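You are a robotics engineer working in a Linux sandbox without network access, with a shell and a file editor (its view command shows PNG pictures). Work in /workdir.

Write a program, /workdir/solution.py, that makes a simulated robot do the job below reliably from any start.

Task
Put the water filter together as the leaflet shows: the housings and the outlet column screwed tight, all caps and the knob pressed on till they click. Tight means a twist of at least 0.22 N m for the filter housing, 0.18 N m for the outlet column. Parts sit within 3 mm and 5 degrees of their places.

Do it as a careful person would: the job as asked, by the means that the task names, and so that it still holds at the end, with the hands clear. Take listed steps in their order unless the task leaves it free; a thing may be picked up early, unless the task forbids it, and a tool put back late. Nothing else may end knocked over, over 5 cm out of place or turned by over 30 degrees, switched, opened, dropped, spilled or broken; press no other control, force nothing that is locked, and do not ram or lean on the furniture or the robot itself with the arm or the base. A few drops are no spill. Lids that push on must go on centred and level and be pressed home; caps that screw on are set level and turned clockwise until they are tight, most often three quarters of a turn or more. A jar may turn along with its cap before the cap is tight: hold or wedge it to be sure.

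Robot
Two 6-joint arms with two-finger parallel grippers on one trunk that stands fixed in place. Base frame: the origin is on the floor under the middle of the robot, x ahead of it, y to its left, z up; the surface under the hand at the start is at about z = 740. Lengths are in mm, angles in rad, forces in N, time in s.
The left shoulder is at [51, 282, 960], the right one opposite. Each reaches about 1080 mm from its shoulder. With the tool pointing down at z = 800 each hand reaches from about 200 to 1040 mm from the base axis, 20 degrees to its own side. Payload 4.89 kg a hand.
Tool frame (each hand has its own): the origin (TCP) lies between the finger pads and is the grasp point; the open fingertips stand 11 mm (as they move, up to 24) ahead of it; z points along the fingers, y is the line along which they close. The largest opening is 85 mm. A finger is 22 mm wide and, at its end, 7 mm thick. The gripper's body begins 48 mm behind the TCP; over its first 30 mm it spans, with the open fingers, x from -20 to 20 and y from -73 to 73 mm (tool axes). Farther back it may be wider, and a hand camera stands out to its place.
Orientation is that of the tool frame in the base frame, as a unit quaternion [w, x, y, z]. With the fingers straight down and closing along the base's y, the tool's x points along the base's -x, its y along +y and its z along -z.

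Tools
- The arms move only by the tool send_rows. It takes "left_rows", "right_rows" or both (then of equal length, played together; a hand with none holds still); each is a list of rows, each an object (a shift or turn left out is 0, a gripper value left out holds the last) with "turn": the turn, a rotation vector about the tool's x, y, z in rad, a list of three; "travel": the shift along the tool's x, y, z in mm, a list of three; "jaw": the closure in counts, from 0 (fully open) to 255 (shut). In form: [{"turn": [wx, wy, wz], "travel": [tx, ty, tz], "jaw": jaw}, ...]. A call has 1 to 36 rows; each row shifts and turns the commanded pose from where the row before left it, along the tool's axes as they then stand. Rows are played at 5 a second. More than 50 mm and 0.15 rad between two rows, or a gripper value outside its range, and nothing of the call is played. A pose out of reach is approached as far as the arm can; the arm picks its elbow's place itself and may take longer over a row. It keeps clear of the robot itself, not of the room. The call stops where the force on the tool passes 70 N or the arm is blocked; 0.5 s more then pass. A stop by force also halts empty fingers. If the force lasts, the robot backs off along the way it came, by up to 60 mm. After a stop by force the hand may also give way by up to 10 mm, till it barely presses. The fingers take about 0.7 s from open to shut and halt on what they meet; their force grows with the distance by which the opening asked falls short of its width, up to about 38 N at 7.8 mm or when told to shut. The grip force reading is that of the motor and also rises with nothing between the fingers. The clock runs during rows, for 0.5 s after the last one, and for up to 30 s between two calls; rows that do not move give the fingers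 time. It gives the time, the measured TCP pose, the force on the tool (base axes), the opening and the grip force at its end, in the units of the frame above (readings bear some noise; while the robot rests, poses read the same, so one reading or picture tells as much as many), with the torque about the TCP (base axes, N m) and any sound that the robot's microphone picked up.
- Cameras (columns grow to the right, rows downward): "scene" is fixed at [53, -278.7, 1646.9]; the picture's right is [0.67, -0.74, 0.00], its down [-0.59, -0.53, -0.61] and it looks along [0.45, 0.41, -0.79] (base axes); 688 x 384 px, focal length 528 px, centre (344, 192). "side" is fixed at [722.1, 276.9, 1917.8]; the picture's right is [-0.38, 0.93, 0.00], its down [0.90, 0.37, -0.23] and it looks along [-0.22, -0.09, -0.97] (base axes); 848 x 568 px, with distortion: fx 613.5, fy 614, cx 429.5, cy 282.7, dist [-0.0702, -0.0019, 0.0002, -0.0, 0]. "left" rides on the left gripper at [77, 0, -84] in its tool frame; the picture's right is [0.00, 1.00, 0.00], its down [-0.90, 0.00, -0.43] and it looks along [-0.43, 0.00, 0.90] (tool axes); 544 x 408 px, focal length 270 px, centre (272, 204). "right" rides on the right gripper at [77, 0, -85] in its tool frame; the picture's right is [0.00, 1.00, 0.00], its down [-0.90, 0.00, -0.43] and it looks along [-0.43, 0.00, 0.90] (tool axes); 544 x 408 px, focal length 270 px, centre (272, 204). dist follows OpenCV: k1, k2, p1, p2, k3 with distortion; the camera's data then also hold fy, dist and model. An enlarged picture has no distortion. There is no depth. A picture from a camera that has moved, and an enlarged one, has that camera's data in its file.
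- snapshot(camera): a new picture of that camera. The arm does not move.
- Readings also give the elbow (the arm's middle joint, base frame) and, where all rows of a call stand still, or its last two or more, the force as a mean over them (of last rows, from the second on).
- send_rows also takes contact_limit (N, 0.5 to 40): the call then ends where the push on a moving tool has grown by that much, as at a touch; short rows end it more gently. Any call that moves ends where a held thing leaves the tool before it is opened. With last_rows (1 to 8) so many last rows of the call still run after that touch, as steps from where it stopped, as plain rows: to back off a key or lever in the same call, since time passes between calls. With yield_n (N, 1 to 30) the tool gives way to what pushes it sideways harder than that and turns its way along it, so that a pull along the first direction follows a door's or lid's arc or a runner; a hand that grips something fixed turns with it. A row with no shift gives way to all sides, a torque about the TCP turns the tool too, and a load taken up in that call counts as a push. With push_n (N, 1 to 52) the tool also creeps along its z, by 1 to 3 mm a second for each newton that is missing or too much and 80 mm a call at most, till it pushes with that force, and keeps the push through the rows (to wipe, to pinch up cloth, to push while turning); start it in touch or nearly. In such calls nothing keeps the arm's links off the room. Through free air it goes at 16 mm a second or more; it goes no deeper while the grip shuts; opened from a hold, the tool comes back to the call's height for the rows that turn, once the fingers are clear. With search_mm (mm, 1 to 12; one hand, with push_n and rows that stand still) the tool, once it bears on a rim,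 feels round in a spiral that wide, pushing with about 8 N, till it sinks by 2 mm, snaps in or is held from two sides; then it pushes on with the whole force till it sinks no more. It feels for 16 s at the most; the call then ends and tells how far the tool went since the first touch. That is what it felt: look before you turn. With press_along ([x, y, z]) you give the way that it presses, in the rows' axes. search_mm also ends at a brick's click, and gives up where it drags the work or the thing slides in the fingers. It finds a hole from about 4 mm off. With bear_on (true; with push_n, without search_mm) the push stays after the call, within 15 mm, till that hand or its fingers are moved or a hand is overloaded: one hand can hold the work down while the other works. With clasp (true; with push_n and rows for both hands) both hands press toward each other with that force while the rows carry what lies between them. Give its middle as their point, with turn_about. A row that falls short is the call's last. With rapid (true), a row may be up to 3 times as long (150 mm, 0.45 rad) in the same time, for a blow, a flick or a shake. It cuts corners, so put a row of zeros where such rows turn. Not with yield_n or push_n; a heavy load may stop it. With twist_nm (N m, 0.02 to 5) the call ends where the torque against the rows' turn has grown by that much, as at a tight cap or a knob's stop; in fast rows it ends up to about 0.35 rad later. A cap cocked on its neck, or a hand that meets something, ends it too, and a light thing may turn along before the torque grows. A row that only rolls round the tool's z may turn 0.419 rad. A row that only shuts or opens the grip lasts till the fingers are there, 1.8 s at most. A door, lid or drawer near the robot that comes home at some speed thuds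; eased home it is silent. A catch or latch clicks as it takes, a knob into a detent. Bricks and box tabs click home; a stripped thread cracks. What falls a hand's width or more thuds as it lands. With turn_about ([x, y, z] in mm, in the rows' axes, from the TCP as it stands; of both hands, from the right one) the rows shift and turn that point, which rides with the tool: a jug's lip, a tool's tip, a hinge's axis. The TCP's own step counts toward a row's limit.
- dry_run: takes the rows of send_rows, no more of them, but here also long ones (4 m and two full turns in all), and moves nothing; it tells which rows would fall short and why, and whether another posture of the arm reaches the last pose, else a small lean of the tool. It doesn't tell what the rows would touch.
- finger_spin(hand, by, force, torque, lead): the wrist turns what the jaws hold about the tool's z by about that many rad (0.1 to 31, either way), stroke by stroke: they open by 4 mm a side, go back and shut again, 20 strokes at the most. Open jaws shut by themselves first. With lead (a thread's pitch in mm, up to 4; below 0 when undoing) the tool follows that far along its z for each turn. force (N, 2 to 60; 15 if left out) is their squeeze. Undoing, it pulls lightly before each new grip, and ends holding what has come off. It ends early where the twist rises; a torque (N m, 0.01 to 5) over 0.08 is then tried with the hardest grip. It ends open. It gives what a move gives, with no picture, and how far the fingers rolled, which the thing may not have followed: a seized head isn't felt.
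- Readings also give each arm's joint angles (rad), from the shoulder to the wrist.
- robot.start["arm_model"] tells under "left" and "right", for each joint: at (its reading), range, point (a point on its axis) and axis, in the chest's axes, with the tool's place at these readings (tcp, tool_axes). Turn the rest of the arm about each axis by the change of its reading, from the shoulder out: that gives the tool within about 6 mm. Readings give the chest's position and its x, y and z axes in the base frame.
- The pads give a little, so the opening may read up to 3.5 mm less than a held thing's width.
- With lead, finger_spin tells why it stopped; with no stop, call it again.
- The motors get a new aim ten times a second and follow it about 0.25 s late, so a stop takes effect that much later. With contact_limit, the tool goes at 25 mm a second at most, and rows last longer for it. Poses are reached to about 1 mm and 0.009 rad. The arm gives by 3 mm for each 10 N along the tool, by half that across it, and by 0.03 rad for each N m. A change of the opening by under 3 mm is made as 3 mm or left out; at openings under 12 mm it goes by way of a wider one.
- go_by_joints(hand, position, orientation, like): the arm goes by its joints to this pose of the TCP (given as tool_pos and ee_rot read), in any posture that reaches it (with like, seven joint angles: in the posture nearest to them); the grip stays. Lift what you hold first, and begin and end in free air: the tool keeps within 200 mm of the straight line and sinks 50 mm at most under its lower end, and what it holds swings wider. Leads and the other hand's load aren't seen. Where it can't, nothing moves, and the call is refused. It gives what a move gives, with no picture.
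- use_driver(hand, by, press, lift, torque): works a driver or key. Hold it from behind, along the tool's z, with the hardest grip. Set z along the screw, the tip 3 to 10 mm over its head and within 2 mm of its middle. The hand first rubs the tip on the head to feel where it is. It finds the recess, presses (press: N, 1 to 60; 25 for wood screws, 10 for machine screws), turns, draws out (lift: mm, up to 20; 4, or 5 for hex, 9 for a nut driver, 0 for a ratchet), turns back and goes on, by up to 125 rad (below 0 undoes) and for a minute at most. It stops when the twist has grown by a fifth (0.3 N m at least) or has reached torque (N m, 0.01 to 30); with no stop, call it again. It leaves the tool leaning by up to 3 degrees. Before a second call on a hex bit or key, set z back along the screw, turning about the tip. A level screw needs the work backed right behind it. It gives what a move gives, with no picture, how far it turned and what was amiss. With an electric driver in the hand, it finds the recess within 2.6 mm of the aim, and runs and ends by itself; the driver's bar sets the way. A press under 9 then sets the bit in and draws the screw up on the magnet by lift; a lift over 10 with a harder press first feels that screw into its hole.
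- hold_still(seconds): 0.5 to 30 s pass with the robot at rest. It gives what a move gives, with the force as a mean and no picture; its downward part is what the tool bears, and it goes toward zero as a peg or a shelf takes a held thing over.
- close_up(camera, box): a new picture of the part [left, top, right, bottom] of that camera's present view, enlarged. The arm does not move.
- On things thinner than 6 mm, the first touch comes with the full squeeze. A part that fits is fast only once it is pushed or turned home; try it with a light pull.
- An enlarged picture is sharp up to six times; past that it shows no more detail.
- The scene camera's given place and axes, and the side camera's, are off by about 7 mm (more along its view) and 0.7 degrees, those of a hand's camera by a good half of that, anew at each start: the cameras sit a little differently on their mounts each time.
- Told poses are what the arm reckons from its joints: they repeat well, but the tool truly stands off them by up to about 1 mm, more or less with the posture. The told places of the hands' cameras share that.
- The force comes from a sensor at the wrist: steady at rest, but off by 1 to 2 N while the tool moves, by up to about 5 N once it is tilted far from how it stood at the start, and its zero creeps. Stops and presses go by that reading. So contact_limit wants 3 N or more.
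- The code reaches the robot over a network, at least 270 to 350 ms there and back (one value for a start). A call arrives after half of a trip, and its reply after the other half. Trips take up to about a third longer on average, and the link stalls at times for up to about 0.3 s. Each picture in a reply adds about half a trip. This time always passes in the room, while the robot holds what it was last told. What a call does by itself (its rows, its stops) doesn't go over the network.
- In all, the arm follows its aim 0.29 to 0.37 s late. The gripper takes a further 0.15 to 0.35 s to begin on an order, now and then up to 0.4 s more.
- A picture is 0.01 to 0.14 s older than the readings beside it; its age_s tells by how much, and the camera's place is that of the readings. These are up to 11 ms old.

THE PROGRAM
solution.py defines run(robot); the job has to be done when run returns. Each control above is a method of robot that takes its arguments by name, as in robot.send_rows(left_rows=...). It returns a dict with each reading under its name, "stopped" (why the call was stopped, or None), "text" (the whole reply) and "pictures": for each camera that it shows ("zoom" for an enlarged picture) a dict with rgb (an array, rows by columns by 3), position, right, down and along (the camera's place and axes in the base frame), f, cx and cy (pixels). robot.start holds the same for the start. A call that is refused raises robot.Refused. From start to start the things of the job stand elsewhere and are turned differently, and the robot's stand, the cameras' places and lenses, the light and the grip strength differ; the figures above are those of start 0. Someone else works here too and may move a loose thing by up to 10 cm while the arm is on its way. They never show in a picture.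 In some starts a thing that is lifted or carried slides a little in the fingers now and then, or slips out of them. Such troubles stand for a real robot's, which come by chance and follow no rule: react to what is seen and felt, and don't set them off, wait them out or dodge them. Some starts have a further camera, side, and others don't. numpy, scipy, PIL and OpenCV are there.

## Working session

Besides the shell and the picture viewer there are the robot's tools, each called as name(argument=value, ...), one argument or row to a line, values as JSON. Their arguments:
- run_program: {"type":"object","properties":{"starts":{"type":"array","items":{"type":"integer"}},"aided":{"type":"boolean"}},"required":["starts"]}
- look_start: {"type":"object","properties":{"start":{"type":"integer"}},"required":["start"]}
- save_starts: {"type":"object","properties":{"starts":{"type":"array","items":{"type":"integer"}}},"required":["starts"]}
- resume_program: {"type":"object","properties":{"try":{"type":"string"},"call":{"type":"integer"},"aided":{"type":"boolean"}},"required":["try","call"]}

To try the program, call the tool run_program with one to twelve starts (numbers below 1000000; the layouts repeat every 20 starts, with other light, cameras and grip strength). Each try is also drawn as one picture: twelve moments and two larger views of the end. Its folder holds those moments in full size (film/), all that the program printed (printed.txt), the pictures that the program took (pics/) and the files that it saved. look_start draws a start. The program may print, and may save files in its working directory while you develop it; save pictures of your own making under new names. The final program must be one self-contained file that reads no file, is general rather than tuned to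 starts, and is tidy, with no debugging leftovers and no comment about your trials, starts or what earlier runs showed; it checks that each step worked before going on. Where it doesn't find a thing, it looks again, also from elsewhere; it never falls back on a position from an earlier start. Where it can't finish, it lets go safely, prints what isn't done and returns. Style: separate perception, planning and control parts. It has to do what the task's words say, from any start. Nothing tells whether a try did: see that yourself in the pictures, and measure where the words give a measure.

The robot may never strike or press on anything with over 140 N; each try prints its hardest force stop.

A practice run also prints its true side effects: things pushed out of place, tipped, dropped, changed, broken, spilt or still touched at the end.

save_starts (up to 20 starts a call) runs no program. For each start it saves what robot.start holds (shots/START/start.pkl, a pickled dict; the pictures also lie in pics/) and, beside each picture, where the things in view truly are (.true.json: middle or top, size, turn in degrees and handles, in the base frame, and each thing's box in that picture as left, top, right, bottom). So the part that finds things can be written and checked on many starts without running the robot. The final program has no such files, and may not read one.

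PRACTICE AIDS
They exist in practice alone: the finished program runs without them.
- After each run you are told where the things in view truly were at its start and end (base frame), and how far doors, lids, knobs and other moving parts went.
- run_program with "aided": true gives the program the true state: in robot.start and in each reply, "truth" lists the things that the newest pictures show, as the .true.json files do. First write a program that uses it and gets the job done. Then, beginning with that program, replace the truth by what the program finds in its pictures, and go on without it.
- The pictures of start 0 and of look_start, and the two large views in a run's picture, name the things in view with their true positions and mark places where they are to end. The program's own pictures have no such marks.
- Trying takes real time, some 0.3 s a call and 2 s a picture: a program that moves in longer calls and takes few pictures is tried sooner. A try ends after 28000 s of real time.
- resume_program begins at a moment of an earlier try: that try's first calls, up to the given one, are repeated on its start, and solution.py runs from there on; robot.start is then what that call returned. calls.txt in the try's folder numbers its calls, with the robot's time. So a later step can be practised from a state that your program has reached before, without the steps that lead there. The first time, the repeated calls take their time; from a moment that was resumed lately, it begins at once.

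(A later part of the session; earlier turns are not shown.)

```bash
cd /workdir && for s in 81 85 82 88 93; do echo "=== $s"; awk '/STEP 16/{p=1} /STEP 17/{p=0} p' runs/042_start$s/log.txt | cut -c1-230 | head -24; done
```

```text
=== 81
c458 t1159 ==== STEP 16 outlet washer real 2628 cpu 90 rss 428
c458 t1159 outlet washer 146.0 left  [384.  25. 778.] -75/-0 48.0 -> [591.  55. 794.] 60/-0 cost 0.3 real 2628
c460 t1163    sight v070 [384.12  24.31 755.7 ] d [ 0.3  -0.34  0.12] dyaw -0.0 sup 1.00 scale 1.005
c466 t1173    take True 24.0
c468 t1178    held  v071 d [1.2  0.22 2.07] turn [ 0.07 -1.73  0.  ] sup 0.88 scale 0.981
c469 t1178    guide v072 d [-0.57 -0.2   0.46] alone [0. 0. 0.] sup 0.62 scale 1.011
c477 t1190       send_rows {'contact_limit': 7.0} {'stopped': 'touch'} [591.4, 57.5, 810.7] F [0.6, 0.3, -0.1] open 26.8
c477 t1190    insert False foot 46.2 rest 43.0
c480 t1197    held  v073 d [ 2.6  -0.59  3.72] turn [0.04 4.46 0.  ] sup 0.12 scale 0.997
c480 t1197 PRINT Trying again: the outlet washer has slid in the fingers.
c481 t1197    held  v074 d [ 2.54 -0.66  3.57] turn [0.02 3.82 0.  ] sup 0.10 scale 0.999
c483 t1204    held  v075 d [0.95 0.92 0.48] turn [-0.16  0.71  0.  ] sup 0.05 scale 1.071
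c485 t1210       send_rows {'contact_limit': 5.0} {'stopped': 'touch'} [716.7, -96.3, 764.4] F [-0.4, 0.5, 1.0] open 25.2
c487 t1213 outlet washer 146.0 left  [715. -95. 764.] -30/0 48.0 -> [590.  55. 796.] 60/-0 cost 0.4 real 2712
c489 t1215    sight v076 [ 720.56 -107.33  740.  ] d [  5.58 -12.3    0.  ] dyaw 0.0 sup 0.03 scale 1.000
c489 t1215 PRINT Trying again: the outlet washer is not where it was.
c496 t1229    guesses outlet washer [591, 56, 774]/14:0.77 [498, -238, 803]/49:0.14 [567, -357, 769]/55:0.06 [486, -269, 808]/31:0.05
c503 t1252    inspect v077 3 [591, 56, 775]/0:0.86 rest [591, 56, 774]/0:0.86
c504 t1258    take_over
c505 t1262 PRINT Trying again: the right arm did not get there: the way is barred.
c505 t1262 PRINT Trying again: the right arm did not get there: the way is barred.
c505 t1262 PRINT Trying again: the right arm did not get there: the way is barred.
c505 t1262 PRINT Trying again: the right arm did not get there: the way is barred.
c505 t1262 PRINT Trying again: the right arm did not get there: the way is barred.
=== 85
c449 t1153 ==== STEP 16 outlet washer real 2708 cpu 89 rss 452
c449 t1153 outlet washer 146.0 left  [379. -38. 779.] -60/0 48.0 -> [506. -88. 794.] 60/-0 cost 0.4 real 2708
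c451 t1158    sight v071 [378.8  -36.93 756.05] d [-0.23  0.98  0.01] dyaw -0.0 sup 0.99 scale 1.000
c457 t1168    take True 24.1
c459 t1172    held  v072 d [-0.33  0.46  0.84] turn [-0.31 -2.41 -0.  ] sup 0.80 scale 0.963
c460 t1172    guide v073 d [-0.35 -0.28  0.35] alone [0. 0. 0.] sup 0.71 scale 1.008
c463 t1180       send_rows {'contact_limit': 7.0} {'stopped': 'touch'} [506.0, -87.8, 810.3] F [-0.1, 0.4, 0.8] open 26.9
c463 t1180    insert False foot 47.0 rest 43.0
c466 t1187    held  v074 d [-6.71  0.28 -7.77] turn [-0.05 -5.03 -0.  ] sup 0.20 scale 0.965
c466 t1187 PRINT Trying again: the outlet washer has slid in the fingers.
c467 t1187    held  v075 d [-6.58  0.19 -7.88] turn [-0.03 -4.66 -0.  ] sup 0.20 scale 0.965
c469 t1196    held  v076 d [0.77 0.62 0.68] turn [-0.15  0.61 -0.  ] sup 0.05 scale 1.002
c471 t1201       send_rows {'contact_limit': 5.0} {'stopped': 'touch'} [435.3, -306.2, 764.4] F [-0.4, 0.7, 1.2] open 25.5
c473 t1205 outlet washer 146.0 left  [ 435. -306.  764.] -60/0 48.0 -> [505. -88. 796.] 60/-0 cost 0.5 real 2796
c475 t1207    sight v077 [ 421.95 -302.46  740.  ] d [-13.44   3.43   0.  ] dyaw -0.0 sup 0.04 scale 1.000
c475 t1207 PRINT Trying again: the outlet washer is not where it was.
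c482 t1222    guesses outlet washer [506, -88, 773]/173:0.69 [488, -407, 752]/162:0.12 [580, -557, 783]/79:0.06 [553, -586, 777]/77:0.03
c489 t1245    inspect v078 3 [505, -87, 774]/179:0.79 rest [505, -87, 774]/0:0.79
c490 t1251    take_over
c491 t1255 PRINT Trying again: the right arm did not get there: the way is barred.
c491 t1255 PRINT Trying again: the right arm did not get there: the way is barred.
c491 t1255 PRINT Trying again: the right arm did not get there: the way is barred.
c491 t1255 PRINT Trying again: the right arm did not get there: the way is barred.
c491 t1255 PRINT Trying again: the right arm did not get there: the way is barred.
=== 82
c464 t1210 ==== STEP 16 outlet washer real 2860 cpu 82 rss 424
c464 t1210 outlet washer 146.0 left  [467.  21. 778.] -60/0 48.0 -> [631. 296. 794.] -75/-0 cost 0.2 real 2861
c466 t1214    sight v074 [466.47  22.47 756.1 ] d [-0.96  1.58  0.29] dyaw 0.0 sup 0.95 scale 1.012
c471 t1225       send_rows {} {'stopped': 'stopped in row 1 (left hand): the held thing left the tool; the commanded pose is now the measured one'} [466.6, 22.9, 778.9] F [0.6, -0.1, -0.3] open 29.2
c472 t1226       send_rows {} {'stopped': 'stopped in row 3 (left hand): the held thing left the tool; the commanded pose is now the measured one'} [465.9, 23.2, 811.6] F [-0.3, -0.1, -0.5] open 25.9
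c472 t1226 PRINT Trying again: the outlet washer has slipped out.
c478 t1235    guesses outlet washer [463, 25, 759]/4:0.90 [534, -302, 762]/71:0.00
c484 t1252    inspect v075 3 [463, 25, 758]/0:0.95 rest [463, 25, 758]/0:0.95
c484 t1252 outlet washer 146.0 left  [463.  25. 778.] -75/0 48.0 -> [631. 296. 794.] -75/-0 cost 0.3 real 2917
c486 t1256    sight v078 [462.58  26.03 756.27] d [-0.16  0.99  0.27] dyaw -0.0 sup 0.96 scale 1.011
c493 t1268    take True 26.6
c495 t1275    held  v079 d [ 1.41  0.76 -1.48] turn [ 0.01  1.32 -0.  ] sup 0.71 scale 1.024
c496 t1275    guide v080 d [0.81 0.2  0.4 ] alone [0. 0. 0.] sup 0.61 scale 1.009
c504 t1289       send_rows {'contact_limit': 7.0} {'stopped': 'touch'} [631.2, 295.0, 806.6] F [-0.1, -0.7, 0.9] open 28.1
c504 t1289    insert True foot 45.3 rest 43.0
c508 t1294    seated v081 d [-0.44  0.53 11.57] turn [18.46  1.24  9.41] sup 0.99 scale 1.001
c510 t1302       send_rows {'contact_limit': 5.0} {'stopped': 'touch'} [628.8, 313.8, 800.4] F [0.3, -0.6, 1.0] open 0.0
c511 t1305       send_rows {'push_n': 14.0} {} [628.7, 313.8, 800.3] F [-3.8, 0.4, 14.8] open 0.0
c513 t1308       send_rows {'contact_limit': 5.0} {'stopped': 'touch'} [628.6, 313.7, 800.4] F [0.3, -0.7, 0.9] open 0.0
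c514 t1309    press -0.7 14.0 draw 0.0 
c516 t1311    seated v082 d [-0.08  0.26  0.4 ] turn [-0.96 -0.14  0.  ] sup 0.99 scale 1.005
=== 88
c427 t1173 ==== STEP 16 outlet washer real 2702 cpu 91 rss 447
c427 t1173 outlet washer 146.0 left  [331.  -4. 779.] -15/-0 48.0 -> [548.  -9. 794.] 60/-0 cost 1.6 real 2703
c429 t1176    sight v068 [330.14  -3.28 756.2 ] d [-0.54  0.24  0.03] dyaw -0.0 sup 1.00 scale 1.001
c432 t1183       send_rows {'contact_limit': 5.0} {'stopped': 'touch'} [330.5, -3.7, 777.0] F [0.1, 0.2, 0.9] open 48.5
c435 t1188       send_rows {} {'stopped': 'stopped in row 1 (left hand): the held thing left the tool; the commanded pose is now the measured one'} [330.4, -2.9, 779.7] F [-1.4, 1.3, 3.3] open 26.0
c436 t1190    take True 26.0
c438 t1193    held  v069 d [-1.05 -0.41 -1.62] turn [ 0.01  0.78 -0.  ] sup 0.73 scale 0.996
c439 t1193    guide v070 d [-0.11 -0.01  0.3 ] alone [0. 0. 0.] sup 0.68 scale 1.007
c447 t1206       send_rows {'contact_limit': 7.0} {'stopped': 'touch'} [547.0, -9.9, 807.0] F [0.1, 0.4, -0.3] open 27.2
c447 t1206    insert False foot 46.3 rest 43.0
c450 t1209    held  v071 d [ 2.87  0.29 -4.12] turn [-0.17 11.51 -0.02] sup 0.26 scale 0.994
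c450 t1209 PRINT Trying again: the outlet washer has slid in the fingers.
c451 t1209    held  v072 d [ 4.21  0.15 -6.55] turn [-0.14 20.54 -0.03] sup 0.29 scale 0.978
c453 t1218    held  v073 d [ 3.86 -1.28 -6.69] turn [-0.07 20.36 -0.01] sup 0.34 scale 0.985
c456 t1224       send_rows {'contact_limit': 5.0} {'stopped': 'touch'} [574.8, -127.9, 766.1] F [0.0, 1.1, 0.4] open 27.2
c458 t1226    held  v074 d [ 2.24 -0.39 -4.43] turn [ 0.06 11.78  0.01] sup 0.31 scale 0.992
c460 t1232    held  v075 d [ 3.49 -0.79 -7.23] turn [-0.01 19.78 -0.  ] sup 0.33 scale 0.982
c463 t1238       send_rows {'contact_limit': 5.0} {'stopped': 'touch'} [679.3, -268.7, 765.9] F [-0.3, 1.0, 0.2] open 27.2
c465 t1240    held  v076 d [ 3.57 -1.02 -7.06] turn [-0.02 19.96 -0.  ] sup 0.36 scale 0.984
c467 t1246    held  v077 d [ 3.54 -0.94 -7.01] turn [-0.11 20.69 -0.02] sup 0.38 scale 0.980
c470 t1252       send_rows {'contact_limit': 5.0} {'stopped': 'touch'} [504.4, -268.3, 765.9] F [-0.6, 1.0, 0.1] open 27.2
c472 t1256 outlet washer 146.0 left  [ 505. -270.  764.] -75/0 48.0 -> [548.  -9. 796.] 60/-0 cost 0.5 real 2867
c474 t1258    sight v078 [ 510.87 -276.18  740.06] d [ 5.89 -5.93  0.06] dyaw -0.0 sup 0.99 scale 1.002
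c474 t1258    take False 47.5
=== 93
c484 t1264 ==== STEP 16 outlet washer real 2805 cpu 87 rss 442
c484 t1264 outlet washer 146.0 left  [316.  80. 779.] -60/-0 48.0 -> [484.  99. 794.] 75/0 cost 0.4 real 2805
c486 t1270    sight v075 [315.17  80.57 756.14] d [-0.35  0.23  0.02] dyaw -0.0 sup 0.98 scale 1.001
c492 t1282    take True 24.5
c494 t1286    held  v076 d [-0.47  1.    0.35] turn [-0.08 -1.84  0.  ] sup 0.93 scale 0.976
c495 t1286    guide v077 d [1.03 0.41 0.35] alone [0. 0. 0.] sup 0.67 scale 1.008
c498 t1294       send_rows {'contact_limit': 7.0} {'stopped': 'touch'} [486.5, 99.5, 810.0] F [0.7, 0.4, 0.2] open 27.1
c498 t1294    insert False foot 47.3 rest 43.0
c500 t1300       send_rows {} {'stopped': 'stopped in row 19 (left hand): the held thing left the tool; the commanded pose is now the measured one', 'heard': 'thud'} [485.0, 98.6, 903.7] F [0.2, 0.1, -0.1] open 25.2
c500 t1300 PRINT Trying again: the outlet washer has slipped out.
c506 t1308    guesses outlet washer [513, 92, 773]/3:0.85
c512 t1325    inspect v078 3 [513, 92, 775]/0:0.95 rest [513, 92, 774]/0:0.95
c512 t1325 outlet washer 146.0 left  [513.  92. 796.] -15/0 48.0 -> [485.  99. 796.] 75/0 cost 0.7 real 2897
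c514 t1330    sight v081 [513.13  92.18 772.05] d [-0.12 -0.16  0.05] dyaw -0.0 sup 0.98 scale 1.002
c521 t1342    take True 26.9
c523 t1348    held  v082 d [-0.2   0.88 -2.59] turn [ 0.33  1.41 -0.  ] sup 0.66 scale 1.007
c524 t1348    guide v083 d [0.09 0.21 0.38] alone [0. 0. 0.] sup 0.66 scale 1.009
c531 t1361       send_rows {'contact_limit': 7.0} {'stopped': 'touch'} [486.3, 99.2, 807.0] F [0.2, 0.1, 0.8] open 28.1
c531 t1361    insert True foot 45.0 rest 43.0
c535 t1366    seated v084 d [-0.03  1.08  0.66] turn [ 0.31 -0.21 -0.  ] sup 0.99 scale 0.998
```

```bash
cd /workdir && for r in runs/038_* runs/039_* runs/042_*; do echo "== $r $(awk '/STEP 16/{p=1} /STEP 17/{p=0} p' $r/log.txt | grep -E 'take T|held |insert|touch' | head -4 | sed -E 's/^c[0-9]+ t[0-9]+ +//; s/send_rows.*touch.\} //; s/turn \[[^]]*\]//; s/v[0-9]+ //' | tr -s ' ' | tr '\n' '|' | cut -c1-230)"; done; diff -r /tmp/src_038/50_job.py src/50_job.py | grep -c '^[<>]'; grep -n "WASHER" src/*.py
```

```text
== runs/038_start40 take True 25.9 1.6|held d [-0.31 -0.19 -0.88] sup 0.62 scale 1.018|[593.3, 57.3, 806.8] F [0.3, -0.5, 1.0] open 27.4|insert True foot 44.9 rest 43.0|
== runs/038_start43 take True 25.9 3.3|held d [0.48 0.09 0.24] sup 0.76 scale 1.017|insert True foot 39.1 rest 43.0|
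== runs/038_start45 send_rows {} {'stopped': 'stopped in row 1 (left hand): the held thing left the tool; the commanded pose is now the measured one'} [378.4, -37.9, 779.7] F [-0.4, 0.2, 1.1] open 26.7|take True 26.7 1.1|held d [ 1. -0.15 0.77] sup 0
== runs/038_start46 take True 26.4 1.9|held d [ 1.47 -0.06 0.84] sup 0.67 scale 1.020|insert True foot 41.8 rest 43.0|
== runs/038_start48 send_rows {} {'stopped': 'stopped in row 1 (left hand): the held thing left the tool; the commanded pose is now the measured one'} [328.9, -1.5, 779.9] F [-0.1, -0.3, 2.6] open 26.4|take True 26.8 1.7|held d [-0.11 -0.75 -0.23] su
== runs/038_start51 send_rows {} {'stopped': 'stopped in row 1 (left hand): the held thing left the tool; the commanded pose is now the measured one'} [305.5, 31.6, 778.2] F [-0.7, -0.3, -1.0] open 26.8|take True 26.8 1.4|held d [-0.03 -0.18 -0.03] s
== runs/038_start52 take True 24.8 4.8|held d [0.07 0.06 0.52] sup 0.84 scale 0.993|insert True foot 39.6 rest 43.0|
== runs/038_start54 send_rows {} {'stopped': 'stopped in row 1 (left hand): the held thing left the tool; the commanded pose is now the measured one'} [302.8, -4.2, 779.9] F [-0.4, -0.6, 0.9] open 26.1|take True 26.1 1.1|held d [0.32 1.19 0.03] sup 0
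== runs/038_start57 take True 25.7 3.9|held d [ 1.31 -0.84 1.15] sup 0.83 scale 1.012|[471.7, 23.4, 805.3] F [0.3, 0.2, -0.3] open 27.5|insert True foot 41.9 rest 43.0|
== runs/038_start59 take True 24.0 6.6|held d [ 0.44 -1.23 1.57] sup 0.75 scale 0.979|[550.9, 52.5, 810.9] F [0.7, 0.3, 0.0] open 26.4|insert False foot 46.7 rest 43.0|
== runs/039_start61 
== runs/039_start62 take True 26.1|held d [ 1.37 -0.47 0.95] sup 0.71 scale 1.022|insert True foot 38.9 rest 43.0|
== runs/039_start64 [305.2, 95.0, 777.2] F [-1.3, -1.2, 1.5] open 48.4|take True 25.9|held d [-0.37 -0.4 -0.88] sup 0.41 scale 1.000|insert True foot 41.4 rest 43.0|
== runs/039_start67 send_rows {} {'stopped': 'stopped in row 1 (left hand): the held thing left the tool; the commanded pose is now the measured one'} [317.8, 130.5, 778.4] F [-0.3, 0.1, 0.1] open 29.1|send_rows {} {'stopped': 'stopped in row 3 (left
== runs/039_start69 send_rows {} {'stopped': 'stopped in row 1 (left hand): the held thing left the tool; the commanded pose is now the measured one'} [486.1, 190.0, 779.6] F [-1.5, -0.3, 2.8] open 26.0|take True 26.3|held d [0.36 0.01 0.22] sup 0.51
== runs/039_start70 take True 26.0|held d [ 0.27 -0.58 0.2 ] sup 0.53 scale 1.003|insert True foot 39.6 rest 43.0|
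== runs/039_start73 
== runs/039_start75 take True 25.2|held d [ 0.02 -0.39 0.04] sup 0.78 scale 0.996|[523.2, 19.0, 806.8] F [-0.3, 0.7, 1.5] open 26.8|insert True foot 44.1 rest 43.0|
== runs/039_start76 take True 26.4|held d [0.67 0.27 0.64] sup 0.61 scale 1.013|insert True foot 41.1 rest 43.0|
== runs/039_start78 send_rows {} {'stopped': 'stopped in row 1 (left hand): the held thing left the tool; the commanded pose is now the measured one'} [456.0, -74.2, 777.8] F [0.1, -1.0, 0.0] open 29.5|send_rows {} {'stopped': 'stopped in row 3 (left
== runs/042_start80 take True 24.9|held d [ 0.25 -0.54 1.03] sup 0.84 scale 0.985|[594.9, 55.5, 809.1] F [1.6, 0.4, 0.5] open 26.7|insert True foot 45.9 rest 43.0|
== runs/042_start81 take True 24.0|held d [1.2 0.22 2.07] sup 0.88 scale 0.981|[591.4, 57.5, 810.7] F [0.6, 0.3, -0.1] open 26.8|insert False foot 46.2 rest 43.0|
== runs/042_start82 send_rows {} {'stopped': 'stopped in row 1 (left hand): the held thing left the tool; the commanded pose is now the measured one'} [466.6, 22.9, 778.9] F [0.6, -0.1, -0.3] open 29.2|send_rows {} {'stopped': 'stopped in row 3 (left
== runs/042_start83 take True 26.0|held d [0.98 0.99 0.35] sup 0.52 scale 1.007|insert True foot 39.6 rest 43.0|
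== runs/042_start84 take True 25.1|held d [0.5 0.9 1.05] sup 0.84 scale 0.998|[494.2, 50.5, 806.5] F [0.7, -0.1, 0.7] open 26.2|insert True foot 43.6 rest 43.0|
== runs/042_start85 take True 24.1|held d [-0.33 0.46 0.84] sup 0.80 scale 0.963|[506.0, -87.8, 810.3] F [-0.1, 0.4, 0.8] open 26.9|insert False foot 47.0 rest 43.0|
== runs/042_start86 take True 24.4|held d [-0.23 0.48 0.68] sup 0.83 scale 0.972|[515.7, 100.2, 809.6] F [0.7, -0.7, 0.3] open 26.4|insert False foot 46.9 rest 43.0|
== runs/042_start87 take True 25.9|held d [ 1.2 -0.63 0.91] sup 0.75 scale 1.017|[471.2, 92.3, 806.3] F [1.3, 0.1, -1.3] open 28.1|insert True foot 42.7 rest 43.0|
== runs/042_start88 [330.5, -3.7, 777.0] F [0.1, 0.2, 0.9] open 48.5|send_rows {} {'stopped': 'stopped in row 1 (left hand): the held thing left the tool; the commanded pose is now the measured one'} [330.4, -2.9, 779.7] F [-1.4, 1.3, 3.3] open 26.0|
== runs/042_start89 send_rows {} {'stopped': 'stopped in row 1 (left hand): the held thing left the tool; the commanded pose is now the measured one'} [485.6, 188.6, 780.1] F [-0.5, -0.2, -0.4] open 24.3|take True 24.3|held d [-0.14 0.39 0.42] sup 0.
== runs/042_start90 take True 26.4|held d [0.68 1.32 0.88] sup 0.52 scale 1.019|insert True foot 41.2 rest 43.0|
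== runs/042_start93 take True 24.5|held d [-0.47 1. 0.35] sup 0.93 scale 0.976|[486.5, 99.5, 810.0] F [0.7, 0.4, 0.2] open 27.1|insert False foot 47.3 rest 43.0|
97
src/12_kit.py:106:WASHER = Kind("outlet washer", 1, [ring(14.0, 6.4, 5.0)], (Patch("red", 14.0, 0.0, 5.0, 6.4),),
src/12_kit.py:117:KINDS = (HOUSING, *CARTRIDGES, SEAL, WASHER, COLUMN, RISER, RETAINER, INLET_CAP, KNOB, SPOUT)
src/12_kit.py:205:    return steps + [Step(WASHER, OUTLET_X, outlet, 49.0, 43.0, DECK, "drop"),
```

```bash
cd /workdir && sed -n '/def take(/,/def carry/p' src/50_job.py; sed -n '/def insert(/,/def foot/p' /tmp/src_038/50_job.py; cat src/12_kit.py
```

```text
    def take(self, arm, transfer):
        """Picks the part up; tells False if it stands so far from where it was thought that a new plan is needed."""
        part, kind, rise = transfer.part, transfer.part.kind, approach_rise(transfer.part)
        self.travel(arm, transfer.pick.shifted(UP * rise), transfer.opening)
        self.sight(arm, part)
        tools = tools_for(kind, part.pose, transfer.hold)
        pick = min(tools, key=lambda tool: angle_between(tool, transfer.pick), default=None)
        if pick is None or flat_distance(pick.p, transfer.pick.p) > 6 or angle_between(pick, transfer.pick) > 0.3:
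            return False
        arm.move(pick.shifted(UP * rise))
        if arm.lower(rise, 10.0, 5.0) and arm.pose.p[2] > pick.p[2] + 2.5:
            self.strike_off(part)
            self.planner.shunned.append((arm.hand, pick))
            arm.rise(rise)
            raise Setback(f"the fingers met something on the way to the {kind.name}")
        deeper = (0.4 + 4 * part.pose.lean) * (kind is SEAL)
        if kind.is_ring and arm.lower(arm.pose.p[2] - pick.p[2] + 4.5, 5.0, 2.0):
            pick, deeper = Pose(at_height(pick.p, max(arm.pose.p[2] + SEAL.tips, pick.p[2] - 1.5)), pick.R), 0.0
        arm.settle(pick.shifted(-UP * deeper), 0.7 if kind.holder else 1.3, within_height=0.4 if kind.is_ring else 1.5)
        off = arm.pose.inverse() @ pick
        arm.grasp = Pose(off.p * (1, 0, 1), turn(turn_of(off.R) * (0, 1, 0))) @ transfer.hold
        arm.set_opening(kind.width - kind.squash if kind.squash else 0.0)
        arm.load, arm.heard = (kind, arm.grasp), ""
        if not self.grips(arm):
            arm.load = None
            arm.set_opening(transfer.opening)
            self.strike_off(part)
            arm.rise(rise)
            raise Setback(f"the fingers missed the {kind.name}")
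        self.scene.loose.remove(part)
        self.mistaken = [other for other in self.mistaken if other.kind is not kind]
        self.last_seen[kind] = part.middle
        arm.rise(RAISE)
        return True

    def carry(self, arm, goal):
    def insert(self, arm, step, base):
        """Brings the held part onto its guide and down as far as it goes lightly; tells whether it went on.

        A seal is held by its wall, so it goes only as far as to where the inner finger touches the boss.
        """
        kind, hold = arm.load
        seat = seat_pose(base, step, step.entry + 4)
        rotation = seat.R @ hold.R.T if kind is SPOUT else turn_onto(arm.aim.R @ hold.axis, UP) @ arm.aim.R
        start = Pose(seat.p - rotation @ hold.p, rotation)
        if kind is SEAL:
            start = start.shifted(UP * max(step.entry + 5 - fingertip_height(start, kind), 0.0))
        arm.move(Pose(at_height(start.p, arm.aim.p[2]), rotation))
        if not arm.lower(arm.aim.p[2] - start.p[2], 8.0, 5.0):
            arm.settle(start, 0.35, hold.p)
            arm.lower(arm.pose.p[2] - start.p[2] + step.entry + 4 - step.rest + 3.5)
        if kind is SEAL:
            return fingertip_height(arm.pose, kind) < step.entry + 3.0
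        depth = min((step.entry - step.rest) / 2, 6.0)
        if step.entry - depth < self.foot(arm) < step.entry + 2.5 and not kind.is_ring:
            arm.push(10.0, 1.0, search_mm=3)
        elif step.fixing == "slide" and self.foot(arm) > step.seat + 2:
            arm.push(14.0, 1.0 + (self.foot(arm) - step.seat) / 14)
        return self.foot(arm) < (step.seat + 8 if step.fixing == "slide" else step.entry - depth)

    @staticmethod
    def foot(arm):


def chamfered(radius, foot, top, chamfer, bore=0.0, rims=(), at=(0.0, 0.0, 0.0)):
    outline = ((radius, foot), (radius, top - chamfer), (radius - chamfer, top))
    return Round(outline, bore, outline + tuple(rims), Pose(np.array(at, float)))


def ring(radius, bore, height):
    outline = ((radius, 0.0), (radius, height))
    return Round(outline, bore, outline + ((bore, 0.0), (bore, height)))


SPOUT_ARM, SPOUT_CREST = 10.0, np.array([60.0, 0.0, 34.0])


def spout_model():
    path = [(16, 0, 10), (22, 0, 11.5), (57.5, 0, 33.5), (67, 0, 34.5), (81, 0, 30), (87, 0, 19), (88, 0, 12)]
    arm = [rod(a, b, SPOUT_ARM / 2, sides=math.dist(a, b) > 12) for a, b in zip(path, path[1:])]
    return [ring(16.0, 7.5, 20.0)] + arm + [rod((88, 0, 12), (88, 0, 0), 6.0, sides=False)]


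@dataclass(frozen=True)
class Patch:
    """A stretch of a part that shows in one colour."""
    colour: str
    radius: float
    low: float
    high: float
    bore: float = 0.0

    @property
    def stands_out(self):
        return self.colour != "mirror"

    @property
    def hue(self):
        return "blue" if self.colour in ("bluish", "clear") else self.colour

    @property
    def core(self):
        """Points well inside it."""
        radius, length = (self.radius + self.bore) / 2, self.high - self.low
        heights = np.linspace(self.low + 2.5, self.high - 2.5, 1 + int(length / 14))
        return np.concatenate([circle(radius, height, 4 + int(radius / 2)) for height in heights])


@dataclass(eq=False)
class Kind:
    """A kind of part, upright with its foot at the origin.

    width is what the fingers close on, aside how far from the axis they do so, and tips how far over
    the foot they end. A soft part is held with a slight squash. rest is the height of the foot in the
    kit, holder the reach and height of what it stands in there. socket is the radius of a cap's hole.
    """
    name: str
    count: int
    model: list
    patches: tuple
    width: float
    tips: float
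    aside: float = 0.0
    squash: float = 0.0
    rest: float = 0.0
    holder: tuple = ()
    socket: float = 0.0

    @property
    def radius(self):
        return self.model[0].radius

    @property
    def height(self):
        return max(piece.span[1] for piece in self.model if not piece.at.p.any())

    @property
    def mark(self):
        """The middle of its first patch."""
        return UP * (self.patches[0].low + self.patches[0].high) / 2

    @property
    def is_ring(self):
        return self.height < self.radius / 2

    def showing(self, lean):
        """The patches that show from above at that lean: of a clear part that stands, only the clear one."""
        return tuple(patch for patch in self.patches if patch.colour == "clear" and lean < 0.3) or self.patches


def cap(name, count, colour, radius, height, chamfer, socket):
    return Kind(name, count, [chamfered(radius, 0.0, height, chamfer)], (Patch(colour, radius, 0.0, height),),
                2 * radius, 4.0, socket=socket)


def cartridge(name, colour):
    body = chamfered(20.0, 0.0, 72.0, 1.0, 6.6, ((8.0, 72.0), (6.6, 70.6)))
    return Kind(name, 1, [body], (Patch(colour, 20.0, 0.0, 72.0),), 40.0, 46.0)


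INLET_CAP = cap("inlet cap", 1, "green", 10.0, 18.0, 2.0, 5.5)
RETAINER = cap("retainer cap", 3, "blue", 14.5, 16.5, 1.5, 6.5)
KNOB = cap("knob", 1, "black", 15.0, 20.0, 3.0, 7.5)
CARTRIDGES = (cartridge("sediment cartridge", "white"), cartridge("carbon cartridge", "black"),
              cartridge("resin cartridge", "yellow"))
SEAL = Kind("seal", 3, [ring(28.6, 24.2, 5.0)], (Patch("black", 28.6, 0.0, 5.0, 24.2),),
            6.4, 1.1, aside=26.2, rest=16.0, holder=(68.0, 8.0))
WASHER = Kind("outlet washer", 1, [ring(14.0, 6.4, 5.0)], (Patch("red", 14.0, 0.0, 5.0, 6.4),),
              28.0, -1.0, squash=2.3, rest=16.0, holder=(68.0, 8.0))
RISER = Kind("riser pipe", 3, [chamfered(6.0, 0.0, 100.0, 1.0, 3.9, ((3.9, 100.0), (6.0, 90.0), (6.0, 97.0)))],
             (Patch("bluish", 6.0, 90.0, 97.0), Patch("white", 6.0, 25.0, 89.0)),
             12.0, 74.0, rest=8.0, holder=(40.0, 32.0))
HOUSING = Kind("housing", 3, [ring(28.4, 24.7, 18.0), Round(((27.5, 18.0), (27.5, 111.0), (24.5, 114.0)),
                                                            rims=((26.8, 113.0),), clear=True)],
               (Patch("blue", 28.6, 0.0, 18.0), Patch("clear", 27.5, 20.0, 111.0)), 57.0, 88.0)
COLUMN = Kind("outlet column", 1, [chamfered(13.0, 0.0, 115.0, 0.6), chamfered(6.9, 115.0, 146.0, 1.0)],
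              (Patch("yellow", 6.9, 115.0, 146.0), Patch("mirror", 13.0, 0.0, 105.0)), 26.5, 93.0)
SPOUT = Kind("spout", 1, spout_model(), (Patch("chrome", 16.0, 0.0, 20.0, 7.5),), 32.0, 3.0)
KINDS = (HOUSING, *CARTRIDGES, SEAL, WASHER, COLUMN, RISER, RETAINER, INLET_CAP, KNOB, SPOUT)

# The base's own frame: the origin is on the table under its middle, x runs from IN to OUT.
DECK, BOSS_TOP = 32.0, 49.0
INLET_X, BOSS_X, OUTLET_X = -160.0, (-100.0, -14.0, 72.0), 146.0
SLAB = block((-180, 180), (-50, 50), (0, DECK))
BOSSES = [chamfered(23.9, DECK, BOSS_TOP, 1.2, 6.15, ((7.35, BOSS_TOP), (6.15, 47.8)), (x, 0, 0)) for x in BOSS_X]
STUDS = [chamfered(4.9, DECK, 44.0, 1.0, at=(INLET_X, 0, 0)), chamfered(5.8, DECK, 49.0, 1.1, at=(OUTLET_X, 0, 0))]
BASE_MODEL = BOSSES + STUDS


@dataclass(eq=False)
class Part:
    """A part at its last known pose; score tells how much it looked like its kind."""
    kind: Kind
    pose: Pose
    score: float = 1.0

    @property
    def pieces(self):
        return placed(self.kind.model, self.pose)

    @property
    def middle(self):
        return self.pose.to_world(UP * self.kind.height / 2)

    @property
    def mark(self):
        return self.pose.to_world(self.kind.mark)

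    @property
    def upended(self):
        return replace(self, pose=self.pose @ Pose(UP * self.kind.height, DOWN))

    @property
    def level(self):
        """The height of its lowest point over the table."""
        lean = self.pose.lean
        return (self.middle[2] - TABLE_Z - abs(math.cos(lean)) * self.kind.height / 2
                - math.sin(lean) * self.kind.radius)


def upright(point, height=0.0, yaw=0.0):
    return Pose(at_height(point, TABLE_Z + height), turn(UP * yaw))


def resting(kind, point, lean, yaw=0.0, level=0.0):
    """The pose of a part with its middle over the point and its top leaning toward yaw."""
    rotation = turn(UP * yaw) @ turn((0.0, lean, 0.0))
    rise = abs(math.cos(lean)) * kind.height / 2 + abs(math.sin(lean)) * kind.radius
    return Pose(at_height(point, TABLE_Z + level + rise) - rotation[:, 2] * kind.height / 2, rotation)


@dataclass(eq=False)
class Step:
    """One step of the leaflet: which part goes where along the base, and how it is fixed.

    The heights are those of the part's foot over the table: where it meets the guide that takes it,
    how far it sinks while it is held and lightly pushed, and where it ends. lead and torque belong
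    to threads.
    """
    kind: Kind
    x: float
    guide: Round
    entry: float
    rest: float
    seat: float
    fixing: str
    lead: float = 0.0
    torque: float = 0.0

    @property
    def is_pierced(self):
        """Whether the guide stands out of the seated part's top."""
        return self.entry > self.seat + self.kind.height


def leaflet_steps():
    inlet, outlet = STUDS
    risers = [chamfered(6.0, 122.0, 134.0, 1.0, 3.9, ((3.9, 134.0), (6.0, 131.0)), (x, 0, 0)) for x in BOSS_X]
    pin = chamfered(6.9, 172.5, 183.0, 1.0, at=(OUTLET_X, 0, 0))
    steps = [Step(INLET_CAP, INLET_X, inlet, 44.0, 36.0, DECK, "snap")]
    steps += [Step(SEAL, x, boss, BOSS_TOP, 47.5, DECK, "drop") for x, boss in zip(BOSS_X, BOSSES)]
    steps += [Step(RISER, x, boss, BOSS_TOP, 34.0, 34.0, "slide") for x, boss in zip(BOSS_X, BOSSES)]
    steps += [Step(kind, x, riser, 134.0, BOSS_TOP, BOSS_TOP, "slide")
              for kind, x, riser in zip(CARTRIDGES, BOSS_X, risers)]
    steps += [Step(RETAINER, x, riser, 134.0, 126.0, 121.4, "snap") for x, riser in zip(BOSS_X, risers)]
    steps += [Step(HOUSING, x, boss, BOSS_TOP, 43.4, 37.0, "screw", 2.3, 0.36) for x, boss in zip(BOSS_X, BOSSES)]
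    return steps + [Step(WASHER, OUTLET_X, outlet, 49.0, 43.0, DECK, "drop"),
                    Step(COLUMN, OUTLET_X, outlet, 49.0, 45.0, 37.0, "screw", 1.45, 0.30),
                    Step(SPOUT, OUTLET_X, pin, 183.0, 152.0, 152.0, "slide"),
                    Step(KNOB, OUTLET_X, pin, 183.0, 176.0, 172.3, "snap")]


def seat_pose(base, step, height):
    """Where the step's part stands at that height; its x points to the base's labelled side."""
    return base @ Pose(np.array([step.x, 0.0, height]), turn(-UP * math.pi / 2))
```

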